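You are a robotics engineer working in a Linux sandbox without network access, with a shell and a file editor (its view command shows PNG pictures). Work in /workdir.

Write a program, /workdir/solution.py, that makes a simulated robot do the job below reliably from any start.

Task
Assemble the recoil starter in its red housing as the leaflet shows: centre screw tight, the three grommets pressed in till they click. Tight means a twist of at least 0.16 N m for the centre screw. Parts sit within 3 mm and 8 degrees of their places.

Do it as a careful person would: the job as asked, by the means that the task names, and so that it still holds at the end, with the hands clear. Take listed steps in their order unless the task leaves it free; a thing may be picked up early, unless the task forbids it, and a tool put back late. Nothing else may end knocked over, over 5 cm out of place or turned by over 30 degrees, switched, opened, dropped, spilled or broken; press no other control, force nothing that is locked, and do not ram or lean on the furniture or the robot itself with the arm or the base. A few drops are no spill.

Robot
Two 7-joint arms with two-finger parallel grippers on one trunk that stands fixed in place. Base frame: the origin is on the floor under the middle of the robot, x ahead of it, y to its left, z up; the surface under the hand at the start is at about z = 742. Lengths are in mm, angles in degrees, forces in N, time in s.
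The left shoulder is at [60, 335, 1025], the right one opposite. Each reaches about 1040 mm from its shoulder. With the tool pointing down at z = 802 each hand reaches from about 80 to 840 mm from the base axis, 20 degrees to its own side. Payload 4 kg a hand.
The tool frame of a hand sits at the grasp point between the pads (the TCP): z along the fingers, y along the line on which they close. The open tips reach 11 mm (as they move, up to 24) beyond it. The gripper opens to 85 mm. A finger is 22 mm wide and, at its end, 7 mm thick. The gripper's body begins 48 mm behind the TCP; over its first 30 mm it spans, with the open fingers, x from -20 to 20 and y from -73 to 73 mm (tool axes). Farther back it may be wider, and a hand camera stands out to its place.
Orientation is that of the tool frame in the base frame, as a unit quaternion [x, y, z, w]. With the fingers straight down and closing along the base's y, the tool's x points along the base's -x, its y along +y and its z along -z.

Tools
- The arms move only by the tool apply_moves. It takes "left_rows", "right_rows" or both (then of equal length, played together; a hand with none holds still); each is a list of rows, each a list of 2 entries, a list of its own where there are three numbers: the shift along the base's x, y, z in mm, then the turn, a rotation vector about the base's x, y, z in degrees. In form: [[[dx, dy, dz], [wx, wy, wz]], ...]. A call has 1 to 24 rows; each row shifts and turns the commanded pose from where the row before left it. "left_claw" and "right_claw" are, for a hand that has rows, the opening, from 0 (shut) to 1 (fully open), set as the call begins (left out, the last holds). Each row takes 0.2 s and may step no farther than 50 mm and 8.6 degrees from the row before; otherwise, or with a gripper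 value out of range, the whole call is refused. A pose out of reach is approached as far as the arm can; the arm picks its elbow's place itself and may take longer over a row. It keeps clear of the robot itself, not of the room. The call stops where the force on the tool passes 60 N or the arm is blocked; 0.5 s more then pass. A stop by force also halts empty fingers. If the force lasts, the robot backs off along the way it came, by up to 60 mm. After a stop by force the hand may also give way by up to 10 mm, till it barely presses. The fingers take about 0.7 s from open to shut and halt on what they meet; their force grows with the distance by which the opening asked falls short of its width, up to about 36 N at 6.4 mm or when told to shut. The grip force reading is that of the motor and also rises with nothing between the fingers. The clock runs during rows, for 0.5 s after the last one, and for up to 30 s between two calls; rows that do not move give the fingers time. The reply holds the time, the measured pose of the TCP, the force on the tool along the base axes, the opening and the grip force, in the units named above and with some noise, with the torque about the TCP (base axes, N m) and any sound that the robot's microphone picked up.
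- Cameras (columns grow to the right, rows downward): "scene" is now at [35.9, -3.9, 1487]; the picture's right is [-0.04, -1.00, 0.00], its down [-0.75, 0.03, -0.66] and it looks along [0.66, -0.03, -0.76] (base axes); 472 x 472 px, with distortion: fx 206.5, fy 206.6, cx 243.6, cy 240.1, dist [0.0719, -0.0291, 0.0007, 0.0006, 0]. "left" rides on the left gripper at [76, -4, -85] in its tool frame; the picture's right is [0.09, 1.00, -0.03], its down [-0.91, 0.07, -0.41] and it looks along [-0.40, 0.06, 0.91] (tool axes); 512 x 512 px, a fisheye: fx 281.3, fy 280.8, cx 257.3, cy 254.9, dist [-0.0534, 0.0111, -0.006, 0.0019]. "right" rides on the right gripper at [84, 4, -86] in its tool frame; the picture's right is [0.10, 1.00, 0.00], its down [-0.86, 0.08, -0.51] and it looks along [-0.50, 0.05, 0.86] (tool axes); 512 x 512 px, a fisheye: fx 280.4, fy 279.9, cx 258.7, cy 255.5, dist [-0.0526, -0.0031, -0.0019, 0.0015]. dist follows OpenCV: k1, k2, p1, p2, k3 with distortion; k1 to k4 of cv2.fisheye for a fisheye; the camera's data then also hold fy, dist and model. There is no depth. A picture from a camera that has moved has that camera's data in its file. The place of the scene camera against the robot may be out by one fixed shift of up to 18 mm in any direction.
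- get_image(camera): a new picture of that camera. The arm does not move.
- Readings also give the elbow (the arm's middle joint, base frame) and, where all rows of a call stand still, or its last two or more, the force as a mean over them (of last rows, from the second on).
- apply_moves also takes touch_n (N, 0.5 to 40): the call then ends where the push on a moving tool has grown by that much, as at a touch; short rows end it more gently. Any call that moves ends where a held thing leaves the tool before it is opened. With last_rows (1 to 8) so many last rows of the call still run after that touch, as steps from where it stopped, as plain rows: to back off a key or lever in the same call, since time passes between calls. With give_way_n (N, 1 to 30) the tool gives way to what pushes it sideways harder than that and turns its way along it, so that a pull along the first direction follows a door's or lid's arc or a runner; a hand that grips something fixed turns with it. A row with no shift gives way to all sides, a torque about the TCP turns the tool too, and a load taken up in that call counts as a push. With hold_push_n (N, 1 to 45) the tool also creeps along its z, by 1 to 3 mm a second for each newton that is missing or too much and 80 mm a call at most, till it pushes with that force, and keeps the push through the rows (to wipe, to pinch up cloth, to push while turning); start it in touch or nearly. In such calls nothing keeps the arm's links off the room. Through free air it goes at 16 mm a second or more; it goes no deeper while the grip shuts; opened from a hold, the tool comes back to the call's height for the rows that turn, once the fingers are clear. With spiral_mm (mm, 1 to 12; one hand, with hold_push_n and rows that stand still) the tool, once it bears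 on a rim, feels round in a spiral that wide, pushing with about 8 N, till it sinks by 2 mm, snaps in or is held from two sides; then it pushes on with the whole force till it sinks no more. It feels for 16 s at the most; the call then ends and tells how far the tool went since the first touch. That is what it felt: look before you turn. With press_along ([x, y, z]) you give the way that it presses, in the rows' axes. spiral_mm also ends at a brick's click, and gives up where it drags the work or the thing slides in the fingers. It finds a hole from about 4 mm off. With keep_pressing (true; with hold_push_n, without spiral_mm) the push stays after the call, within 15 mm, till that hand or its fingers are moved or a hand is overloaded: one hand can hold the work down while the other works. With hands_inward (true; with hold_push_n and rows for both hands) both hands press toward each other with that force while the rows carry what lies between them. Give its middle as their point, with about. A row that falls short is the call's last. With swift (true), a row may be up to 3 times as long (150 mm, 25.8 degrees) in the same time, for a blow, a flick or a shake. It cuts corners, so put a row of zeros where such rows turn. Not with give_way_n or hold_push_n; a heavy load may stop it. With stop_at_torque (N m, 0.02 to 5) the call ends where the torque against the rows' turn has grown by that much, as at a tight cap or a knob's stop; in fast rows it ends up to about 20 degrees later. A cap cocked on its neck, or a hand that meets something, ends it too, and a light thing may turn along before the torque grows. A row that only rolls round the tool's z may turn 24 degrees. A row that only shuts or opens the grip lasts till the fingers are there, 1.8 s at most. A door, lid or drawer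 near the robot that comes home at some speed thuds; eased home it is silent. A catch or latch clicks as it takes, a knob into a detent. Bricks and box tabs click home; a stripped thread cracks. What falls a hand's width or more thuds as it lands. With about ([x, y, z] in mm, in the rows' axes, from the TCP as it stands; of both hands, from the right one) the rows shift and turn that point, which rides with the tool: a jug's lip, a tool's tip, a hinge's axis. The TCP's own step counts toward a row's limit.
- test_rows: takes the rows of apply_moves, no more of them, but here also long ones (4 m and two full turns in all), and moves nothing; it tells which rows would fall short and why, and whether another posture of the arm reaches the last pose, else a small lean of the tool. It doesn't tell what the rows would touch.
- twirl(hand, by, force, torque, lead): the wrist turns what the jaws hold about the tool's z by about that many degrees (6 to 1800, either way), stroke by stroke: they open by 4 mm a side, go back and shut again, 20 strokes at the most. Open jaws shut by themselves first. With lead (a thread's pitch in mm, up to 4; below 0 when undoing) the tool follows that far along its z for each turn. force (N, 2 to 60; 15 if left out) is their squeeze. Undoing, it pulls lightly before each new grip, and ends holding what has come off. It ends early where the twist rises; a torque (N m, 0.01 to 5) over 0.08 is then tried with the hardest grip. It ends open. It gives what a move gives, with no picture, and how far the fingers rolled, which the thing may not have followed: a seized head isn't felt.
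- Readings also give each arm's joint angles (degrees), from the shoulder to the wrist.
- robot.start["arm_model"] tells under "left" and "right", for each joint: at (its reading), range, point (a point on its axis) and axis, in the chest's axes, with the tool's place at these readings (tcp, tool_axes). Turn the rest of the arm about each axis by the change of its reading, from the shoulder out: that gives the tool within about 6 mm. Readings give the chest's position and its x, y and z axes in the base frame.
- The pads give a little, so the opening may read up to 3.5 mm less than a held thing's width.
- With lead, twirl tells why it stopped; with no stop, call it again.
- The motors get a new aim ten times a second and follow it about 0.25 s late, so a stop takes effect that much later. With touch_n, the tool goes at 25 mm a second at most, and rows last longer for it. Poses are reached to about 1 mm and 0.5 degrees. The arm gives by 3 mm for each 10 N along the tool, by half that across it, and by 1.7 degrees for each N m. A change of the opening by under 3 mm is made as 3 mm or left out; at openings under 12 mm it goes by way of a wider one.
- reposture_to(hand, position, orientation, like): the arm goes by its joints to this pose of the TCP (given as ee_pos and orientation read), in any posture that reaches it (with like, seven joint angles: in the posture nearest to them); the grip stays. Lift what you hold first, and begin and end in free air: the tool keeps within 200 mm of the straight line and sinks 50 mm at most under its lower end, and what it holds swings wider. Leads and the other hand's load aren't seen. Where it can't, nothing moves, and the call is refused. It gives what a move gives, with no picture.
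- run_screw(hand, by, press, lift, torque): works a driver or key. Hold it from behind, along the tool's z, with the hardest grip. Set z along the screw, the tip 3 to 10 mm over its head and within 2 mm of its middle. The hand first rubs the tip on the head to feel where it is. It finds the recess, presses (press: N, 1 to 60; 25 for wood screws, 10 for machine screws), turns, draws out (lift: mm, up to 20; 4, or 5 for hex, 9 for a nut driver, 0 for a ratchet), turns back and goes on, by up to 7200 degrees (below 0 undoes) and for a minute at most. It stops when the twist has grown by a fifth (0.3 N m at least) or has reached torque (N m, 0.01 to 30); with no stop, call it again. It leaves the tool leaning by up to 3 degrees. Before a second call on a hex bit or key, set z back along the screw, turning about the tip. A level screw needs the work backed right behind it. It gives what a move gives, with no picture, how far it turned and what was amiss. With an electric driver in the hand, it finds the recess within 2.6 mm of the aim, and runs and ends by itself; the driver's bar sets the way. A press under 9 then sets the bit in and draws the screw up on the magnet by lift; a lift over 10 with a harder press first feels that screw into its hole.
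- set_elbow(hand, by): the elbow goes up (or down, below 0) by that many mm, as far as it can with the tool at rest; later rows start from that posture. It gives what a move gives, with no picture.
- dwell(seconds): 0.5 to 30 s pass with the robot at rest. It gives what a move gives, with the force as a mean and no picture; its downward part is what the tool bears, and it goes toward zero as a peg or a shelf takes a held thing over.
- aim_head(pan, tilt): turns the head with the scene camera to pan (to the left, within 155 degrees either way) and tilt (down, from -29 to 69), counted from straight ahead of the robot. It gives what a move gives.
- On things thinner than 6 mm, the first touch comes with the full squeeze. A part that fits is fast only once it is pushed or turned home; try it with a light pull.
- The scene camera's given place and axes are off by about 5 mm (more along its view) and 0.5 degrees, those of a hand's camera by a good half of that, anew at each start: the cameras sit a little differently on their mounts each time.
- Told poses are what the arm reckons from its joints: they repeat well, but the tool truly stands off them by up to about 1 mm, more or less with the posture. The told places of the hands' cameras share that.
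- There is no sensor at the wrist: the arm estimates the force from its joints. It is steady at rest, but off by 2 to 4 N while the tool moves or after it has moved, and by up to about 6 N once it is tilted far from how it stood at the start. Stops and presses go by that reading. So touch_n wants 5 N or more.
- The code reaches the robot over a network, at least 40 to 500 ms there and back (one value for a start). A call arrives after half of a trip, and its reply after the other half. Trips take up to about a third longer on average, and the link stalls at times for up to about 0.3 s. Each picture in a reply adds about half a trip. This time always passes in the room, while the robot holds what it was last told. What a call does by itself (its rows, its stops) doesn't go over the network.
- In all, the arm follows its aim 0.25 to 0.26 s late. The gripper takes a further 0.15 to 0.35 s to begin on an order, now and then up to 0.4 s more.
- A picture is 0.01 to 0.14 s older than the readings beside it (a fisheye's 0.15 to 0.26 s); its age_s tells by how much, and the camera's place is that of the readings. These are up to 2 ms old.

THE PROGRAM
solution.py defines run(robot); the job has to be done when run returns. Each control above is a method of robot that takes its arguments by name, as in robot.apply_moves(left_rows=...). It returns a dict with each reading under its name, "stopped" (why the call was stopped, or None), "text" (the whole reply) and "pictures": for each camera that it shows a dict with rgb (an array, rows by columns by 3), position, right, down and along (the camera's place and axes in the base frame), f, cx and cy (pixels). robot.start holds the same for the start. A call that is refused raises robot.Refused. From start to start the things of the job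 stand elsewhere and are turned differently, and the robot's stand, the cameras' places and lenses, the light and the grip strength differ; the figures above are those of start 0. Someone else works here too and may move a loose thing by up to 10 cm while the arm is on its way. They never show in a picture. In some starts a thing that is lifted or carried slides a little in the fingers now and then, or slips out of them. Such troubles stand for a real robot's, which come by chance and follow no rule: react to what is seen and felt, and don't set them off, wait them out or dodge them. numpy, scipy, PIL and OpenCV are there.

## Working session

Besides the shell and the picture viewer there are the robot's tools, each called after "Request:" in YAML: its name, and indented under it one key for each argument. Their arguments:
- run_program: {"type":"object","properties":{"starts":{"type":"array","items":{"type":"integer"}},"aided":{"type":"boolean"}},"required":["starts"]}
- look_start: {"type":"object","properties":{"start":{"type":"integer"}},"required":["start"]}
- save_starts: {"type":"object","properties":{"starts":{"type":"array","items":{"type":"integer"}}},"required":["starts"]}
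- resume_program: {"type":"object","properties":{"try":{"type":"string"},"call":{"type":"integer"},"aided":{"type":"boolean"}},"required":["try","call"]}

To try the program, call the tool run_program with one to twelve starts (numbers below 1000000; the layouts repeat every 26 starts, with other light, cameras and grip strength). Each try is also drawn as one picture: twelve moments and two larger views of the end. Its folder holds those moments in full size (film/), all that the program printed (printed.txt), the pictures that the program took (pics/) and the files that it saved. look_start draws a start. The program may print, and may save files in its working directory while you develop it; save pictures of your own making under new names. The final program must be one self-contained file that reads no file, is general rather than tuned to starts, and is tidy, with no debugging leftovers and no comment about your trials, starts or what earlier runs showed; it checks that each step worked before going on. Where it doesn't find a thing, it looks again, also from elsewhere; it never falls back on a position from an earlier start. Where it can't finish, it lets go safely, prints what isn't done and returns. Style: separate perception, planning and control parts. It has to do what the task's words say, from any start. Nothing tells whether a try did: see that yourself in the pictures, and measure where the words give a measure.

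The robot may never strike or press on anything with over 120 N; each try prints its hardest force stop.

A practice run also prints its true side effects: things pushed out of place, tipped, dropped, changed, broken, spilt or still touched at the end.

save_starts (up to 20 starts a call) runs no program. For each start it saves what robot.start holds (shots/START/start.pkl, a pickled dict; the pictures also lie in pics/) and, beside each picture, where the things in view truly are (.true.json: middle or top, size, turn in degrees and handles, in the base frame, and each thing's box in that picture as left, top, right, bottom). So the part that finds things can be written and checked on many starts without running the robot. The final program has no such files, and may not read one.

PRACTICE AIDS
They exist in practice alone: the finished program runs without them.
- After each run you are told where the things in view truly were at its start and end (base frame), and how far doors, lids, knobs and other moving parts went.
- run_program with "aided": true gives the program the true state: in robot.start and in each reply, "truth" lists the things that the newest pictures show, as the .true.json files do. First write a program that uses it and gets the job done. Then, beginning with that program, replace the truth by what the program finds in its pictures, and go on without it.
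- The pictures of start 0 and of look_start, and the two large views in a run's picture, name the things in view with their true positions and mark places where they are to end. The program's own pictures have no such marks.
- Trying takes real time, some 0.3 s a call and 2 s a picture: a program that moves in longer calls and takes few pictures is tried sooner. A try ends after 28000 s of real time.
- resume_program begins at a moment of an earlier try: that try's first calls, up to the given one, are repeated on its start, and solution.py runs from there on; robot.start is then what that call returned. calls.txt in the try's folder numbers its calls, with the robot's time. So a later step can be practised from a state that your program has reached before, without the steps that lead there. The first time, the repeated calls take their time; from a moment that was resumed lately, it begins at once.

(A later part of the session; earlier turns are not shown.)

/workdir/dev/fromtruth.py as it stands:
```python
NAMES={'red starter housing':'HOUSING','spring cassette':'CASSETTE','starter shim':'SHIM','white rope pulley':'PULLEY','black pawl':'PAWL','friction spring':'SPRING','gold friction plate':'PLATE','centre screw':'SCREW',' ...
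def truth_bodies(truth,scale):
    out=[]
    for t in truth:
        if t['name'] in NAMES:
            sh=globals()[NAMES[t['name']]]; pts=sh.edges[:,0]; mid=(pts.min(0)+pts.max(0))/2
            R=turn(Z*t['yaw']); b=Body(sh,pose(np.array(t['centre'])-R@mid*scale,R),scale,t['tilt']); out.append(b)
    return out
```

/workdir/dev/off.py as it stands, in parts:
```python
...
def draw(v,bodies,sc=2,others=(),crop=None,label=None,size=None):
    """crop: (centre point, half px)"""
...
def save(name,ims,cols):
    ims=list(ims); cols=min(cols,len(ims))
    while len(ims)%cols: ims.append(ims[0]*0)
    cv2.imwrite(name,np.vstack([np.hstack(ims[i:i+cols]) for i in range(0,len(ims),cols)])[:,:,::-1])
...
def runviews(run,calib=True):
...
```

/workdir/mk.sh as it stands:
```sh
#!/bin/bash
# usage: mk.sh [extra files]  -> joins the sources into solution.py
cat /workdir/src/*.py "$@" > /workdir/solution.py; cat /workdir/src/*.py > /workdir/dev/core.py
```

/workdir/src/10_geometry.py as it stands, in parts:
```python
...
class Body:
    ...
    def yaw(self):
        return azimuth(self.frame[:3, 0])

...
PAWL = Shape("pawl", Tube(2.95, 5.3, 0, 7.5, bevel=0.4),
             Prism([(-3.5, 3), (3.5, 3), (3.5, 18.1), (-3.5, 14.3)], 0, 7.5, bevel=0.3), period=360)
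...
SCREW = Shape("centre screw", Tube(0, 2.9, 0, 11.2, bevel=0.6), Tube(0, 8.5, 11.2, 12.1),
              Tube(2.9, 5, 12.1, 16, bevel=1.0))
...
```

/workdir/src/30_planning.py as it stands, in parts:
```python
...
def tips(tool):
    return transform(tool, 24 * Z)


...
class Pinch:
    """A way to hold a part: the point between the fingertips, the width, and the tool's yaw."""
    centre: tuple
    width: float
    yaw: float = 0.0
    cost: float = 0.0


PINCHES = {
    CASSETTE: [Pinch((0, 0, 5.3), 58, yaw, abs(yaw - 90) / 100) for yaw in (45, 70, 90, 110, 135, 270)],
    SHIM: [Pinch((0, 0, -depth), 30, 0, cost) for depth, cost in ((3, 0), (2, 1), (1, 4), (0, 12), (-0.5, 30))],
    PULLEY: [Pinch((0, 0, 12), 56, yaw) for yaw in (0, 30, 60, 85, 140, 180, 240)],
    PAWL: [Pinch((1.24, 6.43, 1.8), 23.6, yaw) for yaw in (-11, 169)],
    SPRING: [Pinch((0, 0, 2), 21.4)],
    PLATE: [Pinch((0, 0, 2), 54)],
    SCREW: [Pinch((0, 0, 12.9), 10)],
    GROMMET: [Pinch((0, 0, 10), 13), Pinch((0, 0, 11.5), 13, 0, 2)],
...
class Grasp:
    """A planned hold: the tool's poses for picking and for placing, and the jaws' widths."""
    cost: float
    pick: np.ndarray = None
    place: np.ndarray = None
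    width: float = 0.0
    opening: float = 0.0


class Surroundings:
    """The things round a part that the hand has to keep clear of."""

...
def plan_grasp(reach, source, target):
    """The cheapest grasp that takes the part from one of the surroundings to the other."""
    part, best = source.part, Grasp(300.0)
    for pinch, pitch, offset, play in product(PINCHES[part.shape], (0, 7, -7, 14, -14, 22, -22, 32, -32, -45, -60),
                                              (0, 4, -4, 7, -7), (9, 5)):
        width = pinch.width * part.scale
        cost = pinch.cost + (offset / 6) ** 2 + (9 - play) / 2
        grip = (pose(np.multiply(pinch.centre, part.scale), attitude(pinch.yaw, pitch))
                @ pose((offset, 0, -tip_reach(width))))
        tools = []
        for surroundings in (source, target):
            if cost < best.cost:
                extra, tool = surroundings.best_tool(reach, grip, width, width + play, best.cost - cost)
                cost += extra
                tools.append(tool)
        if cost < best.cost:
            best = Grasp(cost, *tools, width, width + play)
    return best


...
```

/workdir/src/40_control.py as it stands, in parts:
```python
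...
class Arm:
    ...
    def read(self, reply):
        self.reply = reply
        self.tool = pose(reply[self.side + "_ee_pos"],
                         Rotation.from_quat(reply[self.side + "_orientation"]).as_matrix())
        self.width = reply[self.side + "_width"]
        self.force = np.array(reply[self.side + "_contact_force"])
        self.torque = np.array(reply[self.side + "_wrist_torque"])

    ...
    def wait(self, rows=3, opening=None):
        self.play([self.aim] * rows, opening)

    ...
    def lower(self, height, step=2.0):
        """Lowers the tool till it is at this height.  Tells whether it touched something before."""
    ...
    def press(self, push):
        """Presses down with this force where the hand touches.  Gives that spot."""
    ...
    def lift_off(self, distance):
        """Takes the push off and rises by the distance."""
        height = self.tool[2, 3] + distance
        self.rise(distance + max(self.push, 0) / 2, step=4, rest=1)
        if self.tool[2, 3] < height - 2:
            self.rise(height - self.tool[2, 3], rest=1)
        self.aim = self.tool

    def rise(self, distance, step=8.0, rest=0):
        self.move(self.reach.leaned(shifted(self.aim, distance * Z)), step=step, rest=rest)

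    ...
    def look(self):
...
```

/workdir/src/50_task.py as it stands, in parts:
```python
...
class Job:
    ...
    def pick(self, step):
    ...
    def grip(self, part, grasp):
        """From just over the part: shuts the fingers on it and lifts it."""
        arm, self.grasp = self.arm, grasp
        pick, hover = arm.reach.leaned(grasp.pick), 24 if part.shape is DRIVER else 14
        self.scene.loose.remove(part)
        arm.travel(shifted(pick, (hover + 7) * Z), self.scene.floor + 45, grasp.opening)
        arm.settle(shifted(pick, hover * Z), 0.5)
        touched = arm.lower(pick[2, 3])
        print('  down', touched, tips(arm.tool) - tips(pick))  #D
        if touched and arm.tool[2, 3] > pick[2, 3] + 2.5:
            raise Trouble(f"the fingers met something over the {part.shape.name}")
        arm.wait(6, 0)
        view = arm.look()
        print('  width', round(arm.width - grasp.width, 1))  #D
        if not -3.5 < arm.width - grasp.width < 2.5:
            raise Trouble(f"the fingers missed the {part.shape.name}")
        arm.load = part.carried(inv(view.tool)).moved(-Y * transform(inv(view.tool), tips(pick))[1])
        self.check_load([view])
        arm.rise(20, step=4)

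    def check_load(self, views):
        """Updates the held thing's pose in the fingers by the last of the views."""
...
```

```bash
cd /workdir && cat dev/util.py dev/dbg.py dev/lg.py dev/off.py dev/mont.py; ls runs | tail -5; cat runs/022_start0/printed.txt | cut -c1-200
```

```text
def extra(r): return [l for l in r['text'].split('\n') if not l.startswith(('left_','right_','left j','right j','time','chest','head'))]
def tr(r,*names): return [(t['name'][-7:],t['centre'],t['yaw'],t['tilt']) for t in r.get('truth',[]) if any(n in t['name'] for n in names)]
def final_views(job):
    if job.scene.housing is None: return
    arm=job.use(job.arms[0]); h=job.scene.housing
    for a in (40,220):
        yaw=wrap(h.yaw+a+180-100)+100
        yaw=np.clip(yaw,-35,235)
        arm.travel(pose(h.position+(0,0,105),attitude(yaw)),job.clear_height,85); arm.look()

# ---- development wrapper ----
import pickle as _pk, json as _js
class _Rec:
    def __init__(s,robot): s._r=robot; s.start=robot.start; s.Refused=robot.Refused; s.log=[('start',{},robot.start)]
    def __getattr__(s,n):
        f=getattr(s._r,n)
        def g(**kw):
            r=f(**kw); s.log.append((n,kw,r)); return r
        return g
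_run=run
def run(robot):
    rec=_Rec(robot); np.set_printoptions(precision=1,suppress=True,linewidth=200,legacy='1.25')
    try: _run(rec)
    finally:
        for n,kw,r in rec.log:
            for p in r.get('pictures',{}).values():
                if 'rgb' in p: p['png']=cv2.imencode('.png',p.pop('rgb'))[1]
        _pk.dump(rec.log,open('log.pkl','wb'))
import sys
from off import *
exec(open('/workdir/dev/util.py').read())
log=pickle.load(open(f'/workdir/runs/{sys.argv[1]}/log.pkl','rb'))
for i in range(len(log))[int(sys.argv[2]):int(sys.argv[3]) if len(sys.argv)>3 else None]:
    n,kw,r=log[i]
    s=kw.get('hand') or ('left' if 'left_rows' in kw else 'right')
    if s+'_ee_pos' not in r: print(i,n,kw.get('camera')); continue
    rows=np.array(kw.get(s+'_rows',np.zeros((1,2,3))))
    print(i,s[0],len(rows),*np.round(rows.sum(0),1),{k.replace(s+'_',''):np.round(v,2).tolist() for k,v in kw.items() if 'rows' not in k and k!='hand'},np.array(r[s+'_ee_pos']),np.array(r[s+'_contact_force']),r[s+'_width'],[e[8:75] for e in extra(r)])
import pickle,sys,time,cv2,numpy as np
sys.path.insert(0,'/workdir/dev')
from core import *
np.set_printoptions(precision=2,suppress=True,linewidth=200)
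def toolof(r,side): return pose(r[side+'_ee_pos'],Rotation.from_quat(r[side+'_orientation']).as_matrix())
def mkview(p,last,side,corr=np.eye(4)):
    if 'rgb' not in p: p['rgb']=cv2.imdecode(p['png'],1)
    axes=np.array([p['right'],p['down'],p['along']],float).T
    told=pose(p['position'],Rotation.from_matrix(axes).as_matrix()); tool=toolof(last,side)
    v=View(p,tool@corr@inv(tool)@told,tool,last[side+'_width']); v.side=side
    return v
def pkview(f,corr=np.eye(4)):
    d=pickle.load(open(f,'rb')); side,p=list(d['pictures'].items())[0]
    if isinstance(corr,dict): corr=corr[side]
    v=mkview(p,d['last'],side,corr); v.truth=d.get('truth'); return v
COL=[(0,255,0),(255,0,255),(0,255,255),(255,255,0),(0,128,255),(255,128,0)]
def draw(v,bodies,sc=2,others=(),crop=None,label=None,size=None):
    """crop: (centre point, half px)"""
    im=v.rgb; o=np.zeros(2)
    if crop is not None:
        c=np.round(v.project(np.asarray(crop[0],float))).astype(int); h=crop[1]
        big=np.pad(im,((600,600),(600,600),(0,0))); c=np.clip(c,-100,600)
        im=big[c[1]-h+600:c[1]+h+600,c[0]-h+600:c[0]+h+600]; o=c-h
        if size: sc=size/(2*h)
    im=cv2.resize(im,None,fx=sc,fy=sc,interpolation=cv2.INTER_CUBIC)
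    for i,b in enumerate(bodies):
        _,px,n=v.outline(b,[x for x in others if x is not b])
        for p in px:
            q=((p-o+.5)*sc-.5); cv2.circle(im,(int(round(q[0])),int(round(q[1]))),1 if sc>1.9 else 0,COL[i%6],-1)
    im=np.ascontiguousarray(im[::-1,::-1])
    if label: cv2.putText(im,label,(4,14),0,.45,(0,0,0),3); cv2.putText(im,label,(4,14),0,.45,(255,255,0),1)
    return im
def save(name,ims,cols):
    ims=list(ims); cols=min(cols,len(ims))
    while len(ims)%cols: ims.append(ims[0]*0)
    cv2.imwrite(name,np.vstack([np.hstack(ims[i:i+cols]) for i in range(0,len(ims),cols)])[:,:,::-1])
exec(open('/workdir/dev/fromtruth.py').read())
def runviews(run,calib=True):
    log=pickle.load(open(f'/workdir/runs/{run}/log.pkl','rb')); last=log[0][2]; raw=[]
    for i,(n,kw,r) in enumerate(log):
        if 'left_ee_pos' in r: last=r
        if n=='get_image' and kw['camera']!='scene': raw.append((i,r['pictures'][kw['camera']],last,kw['camera'],r.get('truth')))
    corr={}
    for s in ('left','right'):
        vs=[mkview(*x[1:4]) for x in raw if x[3]==s][:3]
        corr[s]=inv(pad_error(vs)) if vs and calib else np.eye(4)
    V={}
    for i,p,l,s,t in raw:
        V[i]=mkview(p,l,s,corr[s]); V[i].truth=t; V[i].last=l
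    return V,log
def plane(v,body,origin,u,w,half,res):
    g=np.arange(-half,half+1e-6,res); A,Bb=np.meshgrid(g,-g)
    P=body.point(np.array(origin)+A[...,None]*np.array(u)+Bb[...,None]*np.array(w))
    im=cv2.remap(v.rgb,v.project(P).astype(np.float32),None,cv2.INTER_CUBIC)
    for a in np.arange(-(half//5)*5,half+.1,5):
        for b in np.arange(-(half//5)*5,half+.1,5): cv2.circle(im,(int(round((a+half)/res)),int(round((b+half)/res))),1+(a==0==b),(0,255,255),-1)
    return im
import sys,pickle,cv2,numpy as np
def load(f):
    d=pickle.load(open(f,'rb'))
    return list(d['pictures'].values())[0]
if __name__=='__main__':
    out=sys.argv[1]; cols=int(sys.argv[2]); sc=float(sys.argv[3])
    ims=[]
    for f in sys.argv[4:]:
        im=load(f)['rgb'][::-1,::-1,::-1] if f.endswith('pkl') else cv2.imread(f)[::-1,::-1]
        im=cv2.resize(np.ascontiguousarray(im),None,fx=sc,fy=sc,interpolation=cv2.INTER_CUBIC)
        cv2.putText(im,f.split('/')[-1],(5,15),0,.5,(0,255,255),1)
        ims.append(im)
    while len(ims)%cols: ims.append(ims[0]*0)
    cv2.imwrite(out,np.vstack([np.hstack(ims[i:i+cols]) for i in range(0,len(ims),cols)]))
019_start53
020_start53
021_start53
022_start0
022_start5
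== find the parts 0
  find housing [650.4  15.4 742.5] 1.012 0.68
  find tray (array([ 623. , -145.5,  742.5]), 0.68)
  see pulley [696.9 168.7 741.3] 1 79 0.66
  see ssette [527.5 105.2 742.1] 0 -54 0.72
  see  plate [525.2 281.  740.5] 0 0 0.76
  see rommet [557.4 -99.9 753.6] 3 0 0.88
  see rommet [ 549.1 -175.5  754.6] 3 0 0.87
  see rommet [ 533.6 -149.9  751.4] 2 0 0.77
  see pawl [ 709.7 -140.9  751.1] 0 -3 0.78
  see pawl [ 672.8 -139.8  751.8] 0 10 0.75
  see shim [ 628.6 -129.3  756.4] 22 -2 0.89
  see spring [ 613.8 -185.1  753. ] 0 0 0.69
  see  screw [ 708.  -163.8  750.9] 2 0 0.59
== fit the spring cassette 20
  see ssette [527.6 105.3 742.5] 0 -54 0.83
  grasp left 1.9 [-0.  0. 36.] [ 0. -0.  3.] [0.  0.  5.3] 9
  down False [ 0.4 -0.  -0. ]
  width 0.0
  load [-0.4 -0.1  0.1] [-0.1 -0.2 -0.3] 0.81 58.7
  load [-0. -0.  0.] [ 0.1 -0.1 -0. ] 0.89 58.7
  housing [ 0.3 -0.3 -0. ] 0.1 0.78
  insert [ 0.2 -0.5  0. ] False [ 0.4 -1.  -0.1] 6 call 50
  housing [-0.2 -0.6  0.2] -0.1 0.71
  sits [ 0.4  0.3 -0.2] 1.0 -169.0 0.9
  housing [ 0.1 -0.1 -0.1] -0.0 0.74
  sits [ 0.3  0.4 -0.1] 0.6 -0.1 0.89
== fit the shim 59
  see shim [ 628.4 -129.6  756.7] 20 -1 0.82
  grasp right 6.4 [  -2.   -0. -110.] [ -3. -22.  -8.] [ 0.  0. -2.] 9
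  down False [-0.2  0.1  0.2]
  width -0.3
  load [-1.   0.1 -0. ] [ 0.2  1.5 -3.3] 0.52 30.0
  load [0.1 0.1 0. ] [ 0.1  0.6 -0.9] 0.69 30.0
  housing [-0.8  1.1 -0.2] -0.2 0.69
  insert [-0.1 -0.   0.1] True [ 0.6 -0.   7. ] 2 call 86
  housing [-0.4  0.1 -0.1] -0.0 0.67
  sits [-0.5 -0.  -0. ] 1.8 0 0.87
== fit the rope pulley 91
  see pulley [696.9 168.8 742.7] 0 -102 0.73
  grasp left 0.1 [ 0. -0. 38.] [ 0.  0. 52.] [-0.  0. 12.] 9
  down False [-0.1 -0.1 -0.3]
  width 0.2
  load [ 0.3 -0.1  0.3] [0.1 0.2 0.1] 0.84 56.8
  load [ 0.1 -0.   0. ] [ 0.   0.2 -0. ] 0.78 56.8
  housing [ 0.9 -1.2  0.2] 0.1 0.78
  insert [-0.2  0.   0. ] True [-0.1 -0.1 -0.2] 6 call 116
  housing [-0.  -0.1  0.2] 0.1 0.57
  sits [ 0.1 -0.2 -0. ] 0.2 -0.1 0.76
== fit the pawl 121
  see pawl [ 673.5 -139.6  751.7] 0 10 0.83
  grasp right 9.5 [-0. -0. -1.] [ -0.  -0. -99.] [5.1 5.7 1.8] 9
  down False [ 0.3 -0.1 -0.5]
  width 0.2
  load [ 0.2  0.2 -0. ] [ 0.  -0.5  0.3] 0.53 24.1
  load [-0.3 -0.1 -0.1] [ 0.   0.3 -1.2] 0.75 24.1
  housing [-0.7  1.1 -0.3] -0.1 0.82
  pulley [ 0.  -0.1 17.3] -0.6 0.61
  insert [-0.2 -0.1 -0.1] False [ 0.4  0.2 -1.2] 2 call 152
  housing [-0.3  0.1 -0. ] -0.0 0.8
  sits [-1.   0.4 -0.5] 2.3 2.4 0.71
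== fit the pawl 157
Trying to fit the pawl: the pawl cannot be gripped as it lies.
== fit the pawl 159
Trying to fit the pawl: the pawl cannot be gripped as it lies.
== fit the pawl 161
Trying to fit the pawl: the pawl cannot be gripped as it lies.
== fit the pawl 163
Trying to fit the pawl: the pawl cannot be gripped as it lies.
== fit the pawl 165
Trying to fit the pawl: the pawl cannot be gripped as it lies.
Not done: fit the pawl, fit the friction spring, fit the friction plate, fit the centre screw, run the screw down, tighten the screw, put the screwdriver back, fit a grommet, fit a grommet, fit a grom
```

```bash
cd /workdir && cat runs/022_start5/printed.txt | cut -c1-200 | head -130
```

```text
== find the parts 0
  find housing [573.8  72.  742.8] 1.001 0.74
  find tray (array([596. , -66.7, 743.1]), 0.76)
  see pulley [624.  286.5 742.6] 0 -90 0.72
  see ssette [498.5 219.6 742.9] 0 -33 0.82
  see  plate [463.3 332.1 743.8] 0 0 0.8
  see rommet [ 517.1 -126.   753.9] 4 0 0.94
  see rommet [508.8 -35.8 753.8] 4 0 0.92
  see rommet [527.3 -71.4 754.5] 3 0 0.88
  see pawl [681.5 -30.1 751.9] 0 0 0.87
  see pawl [647.3 -62.9 752.9] 0 7 0.82
  see shim [599.8 -53.8 757.2] 24 0 0.9
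  see spring [ 584.9 -104.6  751.6] 0 0 0.74
  see  screw [688.  -71.8 752.3] 1 0 0.6
== fit the spring cassette 20
  see ssette [498.5 220.2 742.5] 0 -33 0.82
  grasp left 2.0 [ 0. -0. 57.] [  0.  -0. -29.] [0.  0.  5.3] 9
  down False [ 0.4 -0.4  0.4]
  width 0.1
  load [ 0.3 -0.   0.1] [0.2 0.2 0.2] 0.76 58.1
  load [-0.1  0.  -0.1] [-0.  -0.2 -0.2] 0.85 58.1
  housing [ 0.3  0.2 -0.1] -0.0 0.79
  insert [ 0.   0.1 -0.3] True [0.1 0.  0.1] 8 call 45
  housing [-0.3  0.2 -0.2] -0.0 0.7
  sits [-0.1  0.2  0. ] 1.0 0.3 0.94
== fit the shim 50
  see shim [599.6 -53.9 757.8] 23 -1 0.86
  grasp right 4.0 [  1.  -0. -91.] [  4. -22.  11.] [ 0. -0. -3.] 9
  down False [ 0.  -0.2 -0. ]
  width -0.4
  load [ 0. -0.  0.] [ 0.2 -1.4 -2.4] 0.66 29.6
  load [-0.  -0.2  0.1] [ 0.1 -0.1 -0.8] 0.82 29.6
  housing [-0.3 -0.4  0.2] 0.1 0.71
  insert [ 0.1  0.1 -0.7] True [ 0.1 -0.1  6.6] 0 call 73
  housing [ 0.  -0.2 -0.1] 0.0 0.75
  sits [-0.4 -0.  -0.3] 2.1 0 0.85
== fit the rope pulley 78
  see pulley [624.1 287.1 742.8] 0 -90 0.8
  grasp left 0.0 [-0. -0. 50.] [-0. -0. 21.] [ 0.  0. 12.] 9
  down False [-0.9  0.5  0.8]
  width 0.2
  load [ 0.1 -0.   0.1] [ 0.1  0.  -0. ] 0.76 56.2
  load [ 0.  0. -0.] [0.  0.1 0.2] 0.76 56.2
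  housing [0.4 0.5 0.4] -0.1 0.77
  insert [ 0.  -0.1  0.3] True [ 0.5 -0.  -0.5] 7 call 108
  housing [ 0.1 -0.3 -0.3] -0.0 0.59
  sits [-0.2  0.3  0.3] 0.1 -0.1 0.72
== fit the pawl 113
  see pawl [647.4 -62.6 753. ] 0 8 0.83
  grasp right 3.0 [-0. -0. -3.] [  -0.    0. -130.] [5.2 5.7 1.8] 9
  down False [ 0.2  0.2 -0.3]
  width 0.2
  load [0.1 0.2 0. ] [ 0.  -0.5  0.6] 0.5 23.8
  load [-0.2  0.7  0. ] [ 0.1  0.2 -3.3] 0.31 22.6
  housing [-0.7 -0.1 -0. ] 0.1 0.82
  pulley [-0.3  0.3 16.8] -0.1 0.75
  insert [-0.   0.5 -0.1] True [-0.2  0.5  4. ] 1 call 141
  load [-0.7 -0.3 -0. ] [ 0.1 -0.1 -7.6] 0.41 22.6
  housing [-0.5 -0.3 -0.2] -0.1 0.82
  pulley [ 0.5 -0.1 16.8] -2.4 0.76
  insert [-0.1 -0.3  0.2] True [0.3 0.3 4.5] 3 call 151
  load [-0.7 -0.2 -0.1] [ 0.  -1.2 -4.4] 0.55 22.6
  housing [-0.7 -0.7  0.2] -0.1 0.81
  pulley [ 0.5 -0.1 16.8] -2.6 0.75
  insert [-0.2  0.2 -0.1] True [-0.1  0.5 -0. ] 7 call 163
  housing [-0.4 -0.3  0.1] -0.3 0.82
  sits [-0.8 -0.4  0.2] 1.5 3.2 0.69
== fit the pawl 168
  see pawl [681.  -30.1 752.8] 0 0 0.86
  grasp right 3.0 [ -0.  -0. -11.] [-0. -0. 47.] [5.2 5.7 1.8] 9
  down False [0.6 0.6 1. ]
  width 0.2
  load [-0.   0.1 -0. ] [ 0.  -0.4 -0.6] 0.54 23.8
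  load [-0.5  0.2 -0. ] [ 0.1 -0.7 -6.4] 0.57 23.0
  housing [ 0.5 -0.2  0. ] 0.0 0.8
  pulley [-0.3  0.1 17. ] -3.4 0.76
  insert [ 0.2  0.1 -1.3] True [0.3 0.2 5.4] 2 call 188
  load [-0.3 -0.  -0. ] [ 0.  -0.8 -1.4] 0.6 23.0
  housing [ 0.  -0.1 -0.2] 0.0 0.8
  pulley [-0.3  0.1 17. ] -3.8 0.75
  insert [ 0.1 -0.  -0.3] True [ 0.5  0.3 -0.4] 7 call 200
  housing [0.3 0.2 0.1] -0.0 0.82
  sits [-0.4 -0.3 -0.4] 1.3 2.0 0.64
== fit the friction spring 205
  see spring [ 584.8 -104.2  752.6] 0 0 0.8
  grasp right 2.2 [-0. -0.  0.] [   0.   -0. -109.] [-0.  0.  2.] 9
  down False [ 0.4 -0.1  0.8]
  width -0.3
  load [-0.3  0.1  0.1] [ 0.2 -2.1  0.3] 0.53 21.1
  load [-0.  -0.2  0. ] [ 0.1 -1.   0.2] 0.53 21.1
  housing [-0.8 -0.2 -0.1] -0.0 0.8
  insert [ 0.1 -0.1 -0.4] False [ 0.6  0.9 -0.1] 6 call 231
  housing [0.1 0.4 0.1] -0.0 0.8
  sits [-1.  -0.   0.5] 1.1 0 0.79
== fit the friction plate 236
  see  plate [462.7 332.6 743. ] 0 0 0.83
  grasp left 0.5 [ 0. -0. 50.] [ 0. -0. 41.] [ 0. -0.  2.] 9
  down False [-0.2 -0.5  0.2]
  width -1.7
  load [-0.6 -0.   0. ] [ 0.1 -0.8  0.1] 0.72 52.3
  load [-0.  0. -0.] [-0.  -0.1 -0. ] 0.67 52.3
  housing [ 0.5  0.  -0. ] -0.2 0.81
  insert [-0.1  0.   0.3] True [ 0.2 -0.1  0.5] 7 call 258
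  housing [ 0.3 -0.2  0. ] -0.0 0.78
  sits [0.  0.1 0.4] 1.8 0 0.75
== fit the centre screw 263
  see  screw [686.9 -71.7 753.5] 1 0 0.85
  grasp right 7.9 [ -1.   0. -90.] [-0. -0.  0.] [ 0.  -0.  12.9] 9
  down False [-0.5  0.3 -0.2]
  width -10.0
Trying to fit the centre screw: the fingers missed the centre screw.
== fit the centre screw 280
  see  screw [685.2 -71.6 753. ] 2 0 0.82
  see  screw [685.3 -71.6 753.9] 2 0 0.8
  grasp right 7.8 [ -1.   1. -89.] [-0. -0.  0.] [-0.  -0.  12.9] 9
  down False [-0.2  0.1  0.2]
  width -10.0
Trying to fit the centre screw: the fingers missed the centre screw.
== fit the centre screw 298
  see  screw [692.6  60.4 745.6] 80 -30 0.41
  see  screw [ 881.8 -117.   748.1] 56 -81 0.73
  see  screw [ 883.1 -116.8  748.5] 56 -81 0.02
Trying to fit the centre screw: the centre screw is no longer where it was.
== fit the centre screw 312
  see  screw [ 867.6 -122.7  746.1] 69 -80 0.45
  see  screw [ 830.5 -364.8  754.4] 62 140 0.04
  see  screw [849.4  91.4 740.3] 63 -60 0.43
Trying to fit the centre screw: the centre screw was not found.
== fit the centre screw 326
  see  screw [834.7 -21.4 740.4] 76 101 0.35
```

```bash
cd /workdir/dev && python lg.py 022_start5 113 143 && cat > t1.py <<'E'
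from off import *
V,log=runviews('022_start5')
ks=[k for k in V if 113<=k<=168]
print(ks)
ims=[]
for k in ks[:12]:
    v=V[k]; ims.append(draw(v,[],crop=(tips(v.tool),70),size=380,label=str(k)))
save('/tmp/a.png',ims,4)
E
python t1.py
```

```text
113 get_image left
114 l 14 [-219.4  283.   151.1] [ -0.2   0.2 -21. ] {'claw': 1.0} [420.  380.3 997.5] [ 2.  -2.6 -1.5] 84.6 []
115 r 15 [ 278.9  280.4 -151.3] [-0.  -0.2 -3.6] {'claw': 0.68} [ 698.9 -100.3  848.3] [-1.4  0.1  0.4] 58.5 []
116 get_image right
117 r 7 [-47.4  43.1 -45. ] [-0.  0.  0.] {} [651.8 -57.  803.7] [ 0.2 -1.4  0.4] 58.5 []
118 get_image right
119 r 5 [ 0.1  0.3 -3.8] [-0.   0.   0.4] {'claw': 0.38} [652.1 -56.8 799.6] [-0.6 -1.6  0.1] 32.4 []
120 r 1 [ 0.  0. -1.] [ 0.  0. -0.] {} [652.  -56.9 798.6] [-0.2 -1.3  0.9] 32.4 []
121 r 6 [ 0.  0. -6.] [ 0.  0. -0.] {} [651.6 -56.8 792.5] [-0.1  0.3  2.3] 32.4 []
122 r 8 [  0.    0.  -13.7] [ 0.  0. -0.] {'touch_n': 6.0} [651.8 -56.3 778.4] [0.  0.7 2.2] 32.4 []
123 r 2 [0.  0.  0.4] [0. 0. 0.] {'touch_n': 6.0} [651.9 -56.2 778.5] [-0.1  0.7  2.2] 32.4 []
124 r 6 [0. 0. 0.] [-0.  0.  0.] {'claw': 0.0} [652.3 -56.4 779.6] [-0.4  0.3  1.4] 23.8 []
125 get_image right
126 r 6 [ 0.  0. 20.] [ 0.  0. -0.] {} [651.7 -57.2 799.4] [ 0.4 -0.9 -1.5] 23.8 []
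127 r 21 [-129.7   49.6   49.2] [   1.1   -0.4 -126. ] {} [521.9  -7.1 848.1] [ 0.6 -0.7  0.4] 22.6 []
128 get_image right
129 r 6 [ 44.3  54.2 -26.9] [ 0. -0. -0.] {} [566.6  47.2 821.1] [-0.1 -0.3 -0.3] 22.6 []
130 get_image right
131 r 1 [-1.1  0.5 -0.8] [-0.1  0.1 -3.2] {} [565.8  47.6 820.6] [ 0.7 -2.5  0. ] 22.6 []
132 r 6 [ 0.  0. -6.] [ 0. -0. -0.] {} [566.   47.2 814. ] [ 1.2 -0.7  1.2] 22.6 []
133 r 1 [-0.8  0.7  6.8] [0. 0. 0.] {} [564.9  48.3 821.4] [ 1.5 -0.2 -0.7] 22.6 []
134 r 6 [ 0.  0. -6.] [ 0. -0. -0.] {} [564.9  48.4 814.9] [-0.5 -0.6  1.8] 22.6 []
135 r 1 [ 0.1 -0.4  6. ] [-0.  0.  0.] {} [564.6  48.  820.8] [ 1.6 -1.1  1.1] 22.6 []
136 r 6 [ 0.  0. -6.] [ 0. -0. -0.] {} [564.8  48.4 814.6] [ 0.5 -0.5  2.7] 22.6 []
137 r 1 [ 0.2 -0.3  6.2] [ 0.  0. -0.] {} [565.1  47.2 821.3] [-0.2 -0.7 -0.8] 22.6 []
138 r 6 [ 0.  0. -6.] [ 0. -0. -0.] {} [565.5  47.4 815.3] [-0.3  0.   1.3] 22.6 []
139 r 1 [-0.4  0.5  5.7] [-0.  0.  0.] {} [564.4  48.3 820.5] [-0.7 -1.4 -0.4] 22.6 []
140 r 6 [ 0.  0. -6.] [ 0. -0. -0.] {} [565.   48.5 814.8] [-0.4 -2.1  2.1] 22.6 []
141 r 9 [  0.    0.  -11.4] [-0.  0. -0.] {'touch_n': 6.0} [564.8  48.5 808.9] [ 0.6 -0.4  2.7] 22.6 ['in row 8 (right hand): the force on the tool changed by as much as ']
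142 r 4 [ 0.   0.  10.3] [-0.  0. -0.] {} [564.6  48.1 818.9] [-0.9 -1.2 -0.5] 22.6 []
[113, 116, 118, 125, 128, 130, 144, 146, 154, 156, 166, 168]
```

View /tmp/a.png

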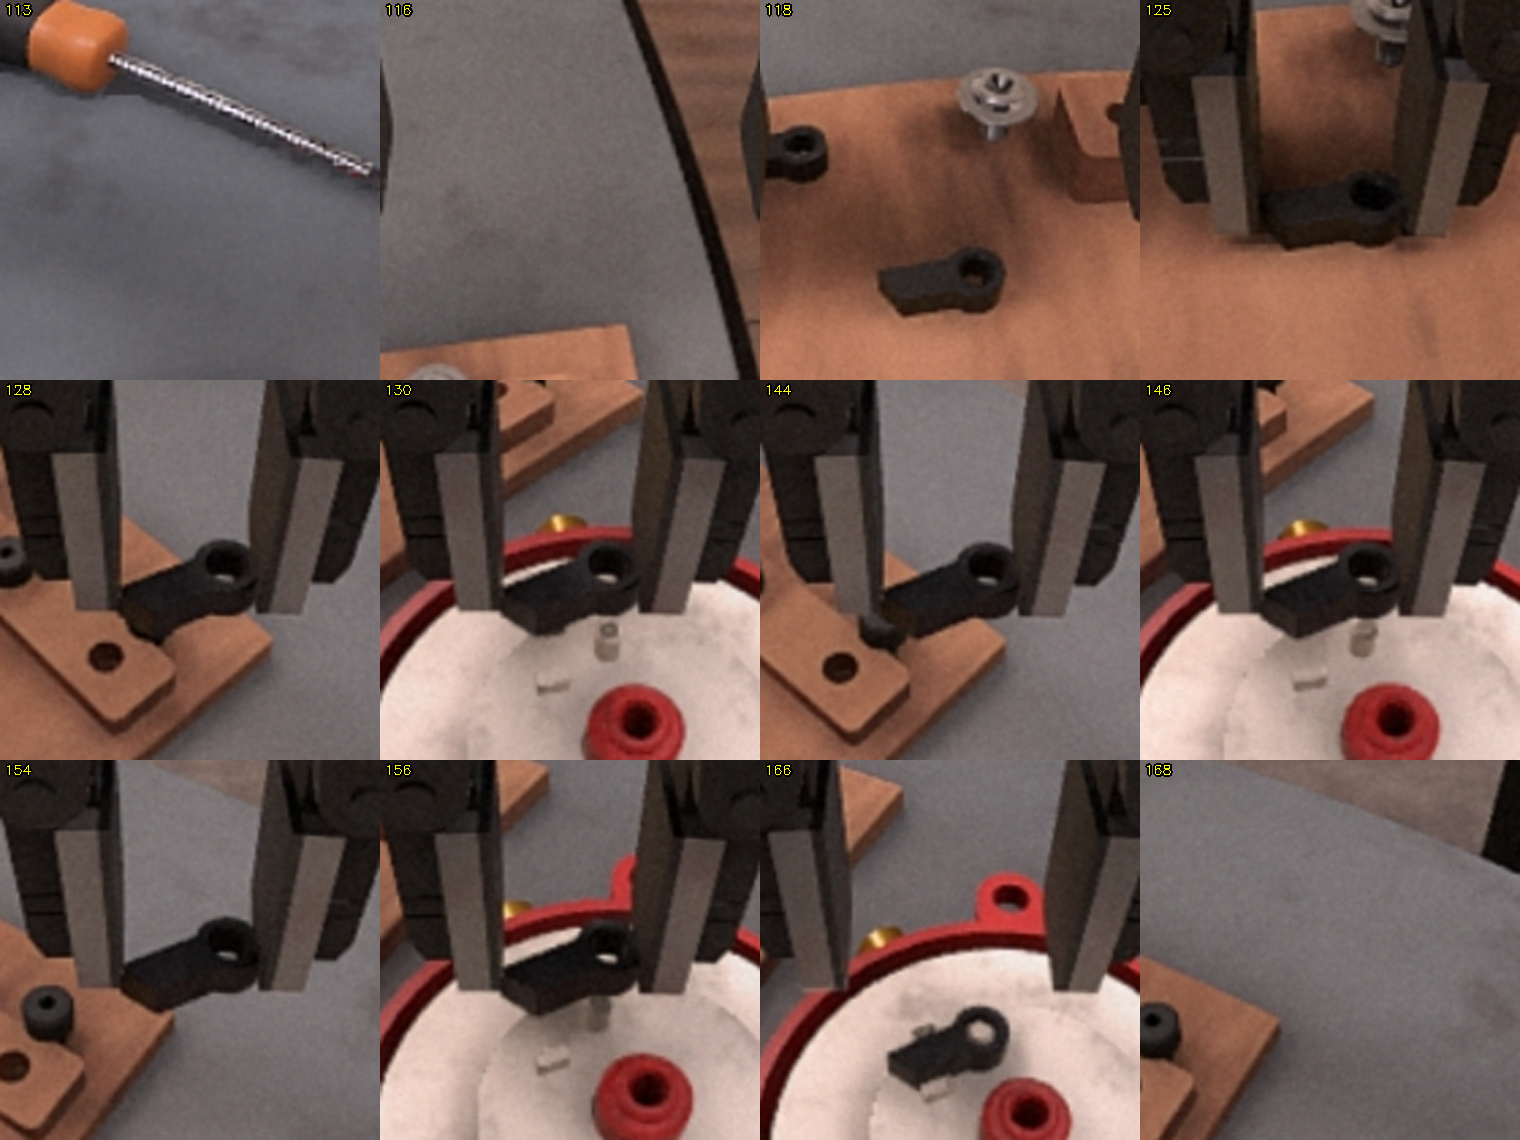

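```bash
cd /workdir/dev && cat fromtruth.py && cat > t1.py <<'E'
from off import *
V,log=runviews('022_start5')
ks=[k for k in V if 263<=k<=312]
print(ks)
ims=[]
for k in ks:
    v=V[k]
    s=[t for t in (v.truth or []) if 'centre screw' in t['name']]
    print(k,v.side,v.eye,[(t['centre'],t['yaw'],t['tilt']) for t in s])
    ims.append(draw(v,[],crop=((690,-70,760),50),size=300,label=str(k)))
ims.append(draw(V[ks[-3]],[],crop=((882,-117,750),50),size=300))
ims.append(draw(V[ks[-4]],[],crop=((882,-117,750),50),size=300))
save('/tmp/a.png',ims[1:],5)
E
python t1.py
```

```text
NAMES={'red starter housing':'HOUSING','spring cassette':'CASSETTE','starter shim':'SHIM','white rope pulley':'PULLEY','black pawl':'PAWL','friction spring':'SPRING','gold friction plate':'PLATE','centre screw':'SCREW','rubber grommet':'GROMMET'}
def truth_bodies(truth,scale):
    out=[]
    for t in truth:
        if t['name'] in NAMES:
            sh=globals()[NAMES[t['name']]]; pts=sh.edges[:,0]; mid=(pts.min(0)+pts.max(0))/2
            R=turn(Z*t['yaw']); b=Body(sh,pose(np.array(t['centre'])-R@mid*scale,R),scale,t['tilt']); out.append(b)
    return out
[263, 266, 268, 278, 282, 284, 286, 288, 296, 300, 302, 304, 306, 308, 310]
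263 left [572.41  72.26 924.97] [([687.0, -71.0, 761.0], -76.0, 0)]
266 right [690.45 -63.49 923.88] [([687.0, -71.0, 761.0], -76.0, 0)]
268 right [689.94   6.31 889.48] [([687.0, -71.0, 761.0], -76.0, 0)]
278 right [692.98   8.   868.41] [([687.0, -71.0, 761.0], -76.0, 10)]
282 right [644.32 -26.8  932.46] [([686.0, -71.0, 761.0], -76.0, 0)]
284 right [ 652.65 -107.41  939.59] [([686.0, -71.0, 761.0], -76.0, 0)]
286 right [694.37 -63.75 924.93] [([686.0, -71.0, 761.0], -76.0, 0)]
288 right [694.57   6.64 891.03] [([686.0, -71.0, 761.0], -76.0, 0)]
296 right [692.34   7.77 867.63] [([685.0, -71.0, 761.0], -76.0, 1)]
300 right [644.63 -26.98 932.46] [([696.0, -67.0, 758.0], -87.0, 63)]
302 right [ 653.45 -107.    939.39] [([696.0, -67.0, 758.0], -87.0, 63)]
304 right [645.22 -26.58 933.35] [([696.0, -67.0, 758.0], -87.0, 63)]
306 right [ 652.86 -107.5   939.39] [([696.0, -67.0, 758.0], -87.0, 63)]
308 right [ 764.37 -224.34  892.15] [([696.0, -67.0, 758.0], -87.0, 63)]
310 right [ 786.47 -169.92  844.62] [([696.0, -67.0, 758.0], -87.0, 63)]
```

View /tmp/a.png

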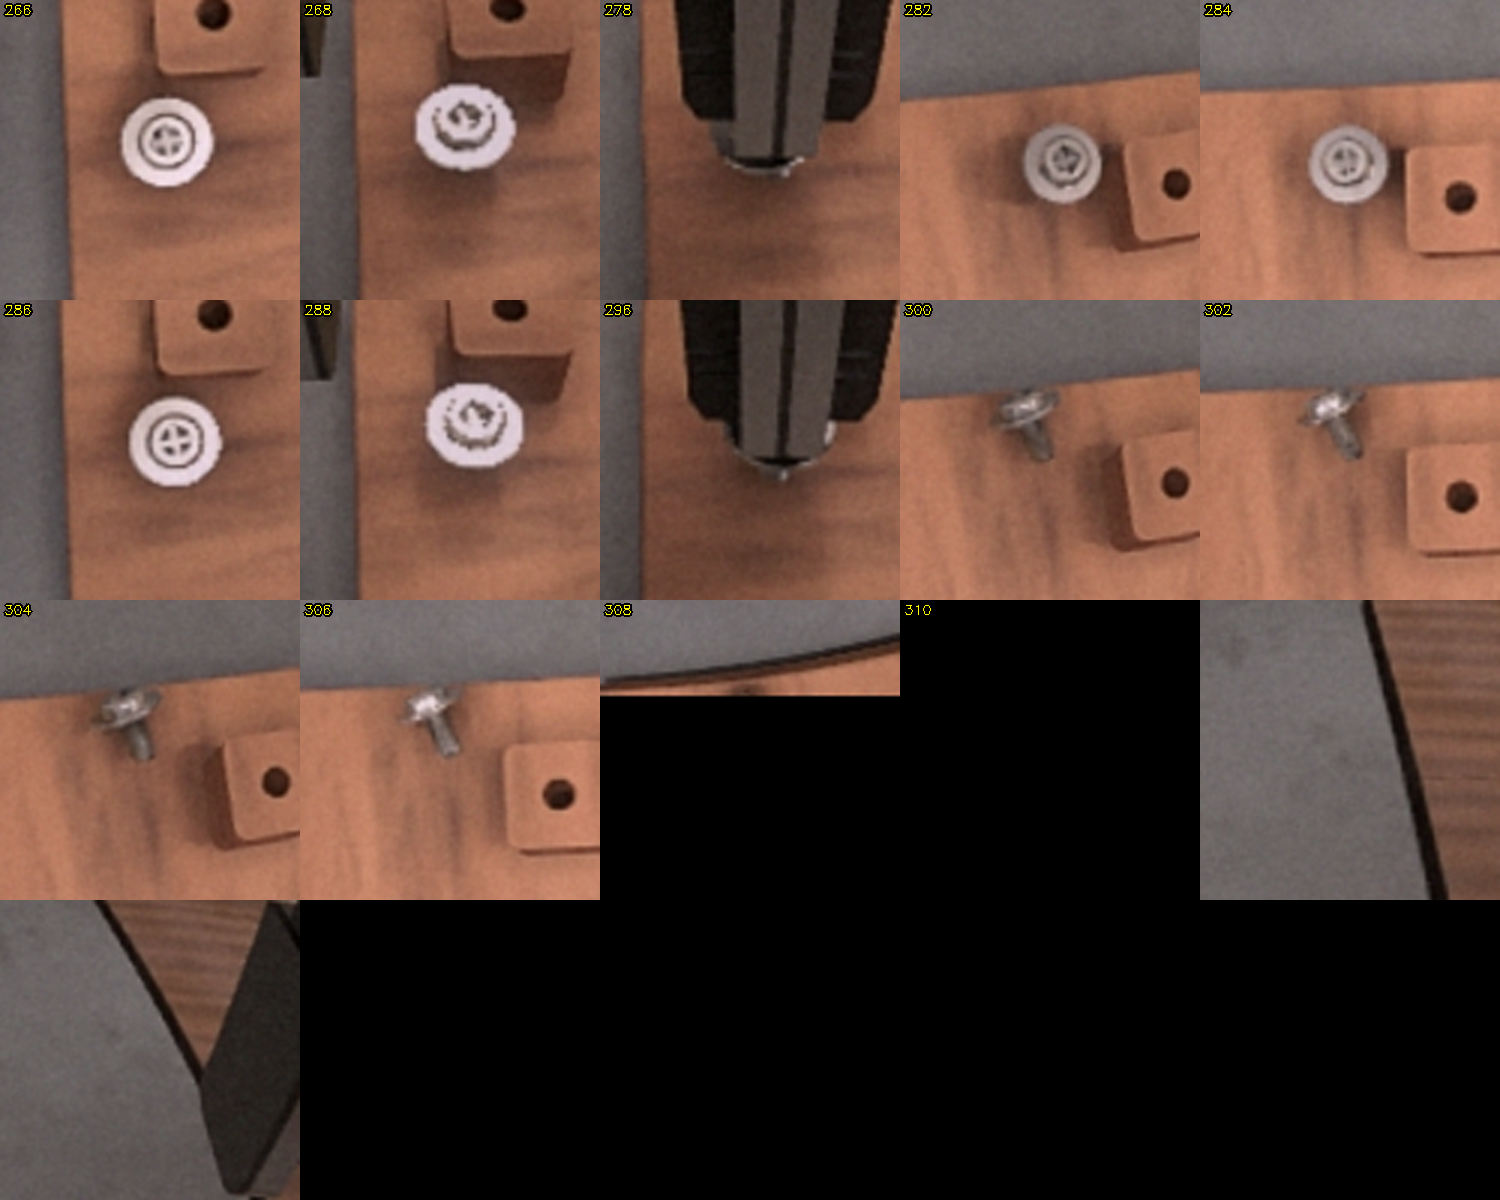

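```bash
cd /workdir && python - <<'E'
import re
def sub(f,a,b,n=1):
    s=open(f).read(); assert s.count(a)>=1,(f,a); open(f,'w').write(s.replace(a,b))
p='src/30_planning.py'
sub(p,'''    """A way to hold a part: the point between the fingertips, the width, and the tool's yaw."""
    centre: tuple
    width: float
    yaw: float = 0.0
    cost: float = 0.0
''','''    """A way to hold a part: the point between the fingertips, the width, and the tool's yaw.

    With bears, the fingertips have to stand on the part while they shut.
    """
    centre: tuple
    width: float
    yaw: float = 0.0
    cost: float = 0.0
    offsets: tuple = (0, 4, -4, 7, -7)
    bears: bool = False
''')
sub(p,'''    PAWL: [Pinch((1.24, 6.43, 1.8), 23.6, yaw) for yaw in (-11, 169)],''',
'''    PAWL: [*(Pinch((0, 17.5, 2.5), 7, yaw, cost, (0,)) for yaw, cost in ((90, 0), (270, 12))),
           *(Pinch((1.24, 6.43, 1.8), 23.6, yaw, 10) for yaw in (-11, 169))],''')
sub(p,'''    SCREW: [Pinch((0, 0, 12.9), 10)],''','''    SCREW: [Pinch((0, 0, 7.5), 17), Pinch((0, 0, 9.5), 17, 0, 2), Pinch((0, 0, 12.9), 10, 0, 10, (0,), bears=True)],''')
sub(p,'''    opening: float = 0.0


class Surr''','''    opening: float = 0.0
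    bears: bool = False


class Surr''')
sub(p,'''    for pinch, pitch, offset, play in product(PINCHES[part.shape], (0, 7, -7, 14, -14, 22, -22, 32, -32, -45, -60),
                                              (0, 4, -4, 7, -7), (9, 5)):
''','''    options = [(pinch, *option) for pinch in PINCHES[part.shape]
               for option in product((0,) if pinch.bears else PITCHES, pinch.offsets, (5,) if pinch.bears else (9, 5))]
    for pinch, pitch, offset, play in options:
''')
sub(p,'''width, width + play)
    return best''','''width, width + play, pinch.bears)
    return best''')
sub(p,'''PINCHES = {''','''PITCHES = (0, 7, -7, 14, -14, 22, -22, 32, -32, -45, -60)
PINCHES = {''')
t='src/50_task.py'
sub(t,'''        touched = arm.lower(pick[2, 3])
''','''        touched = arm.lower(pick[2, 3] - (5 if grasp.bears else 0))
''')
sub(t,'''        arm.wait(6, 0)
        view = arm.look()''','''        if grasp.bears:
            arm.press(9)
        arm.wait(6, 0)
        view = arm.look()''')
sub(t,'''        self.check_load([view])
        arm.rise(20, step=4)''','''        self.check_load([view])
        arm.lift_off(20)''')
E
cat >> dev/util.py <<'E'
import builtins as _b
def print(*a):
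    with open('dbg.txt','a') as f: _b.print(*a,file=f)
    if not str(a[0]).startswith(('  ','==')): _b.print(str(a[0])[:110])
E
cat > dev/ed.py <<'E'
def sub(f,a,b):
    import glob
    f=glob.glob(f'/workdir/src/{f}*')[0]
    s=open(f).read(); assert s.count(a)==1,(f,s.count(a),a); open(f,'w').write(s.replace(a,b))
def between(f,a,b,new):
    """replace from the start of a up to the start of b"""
    import glob
    f=glob.glob(f'/workdir/src/{f}*')[0]
    s=open(f).read(); assert s.count(a)==1,(f,s.count(a),a); i=s.index(a); j=s.index(b,i+1) if b else len(s)
    open(f,'w').write(s[:i]+new+s[j:])
E
./mk.sh dev/util.py dev/dbg.py; python -c "import solution"
```

```text
(no output)
```

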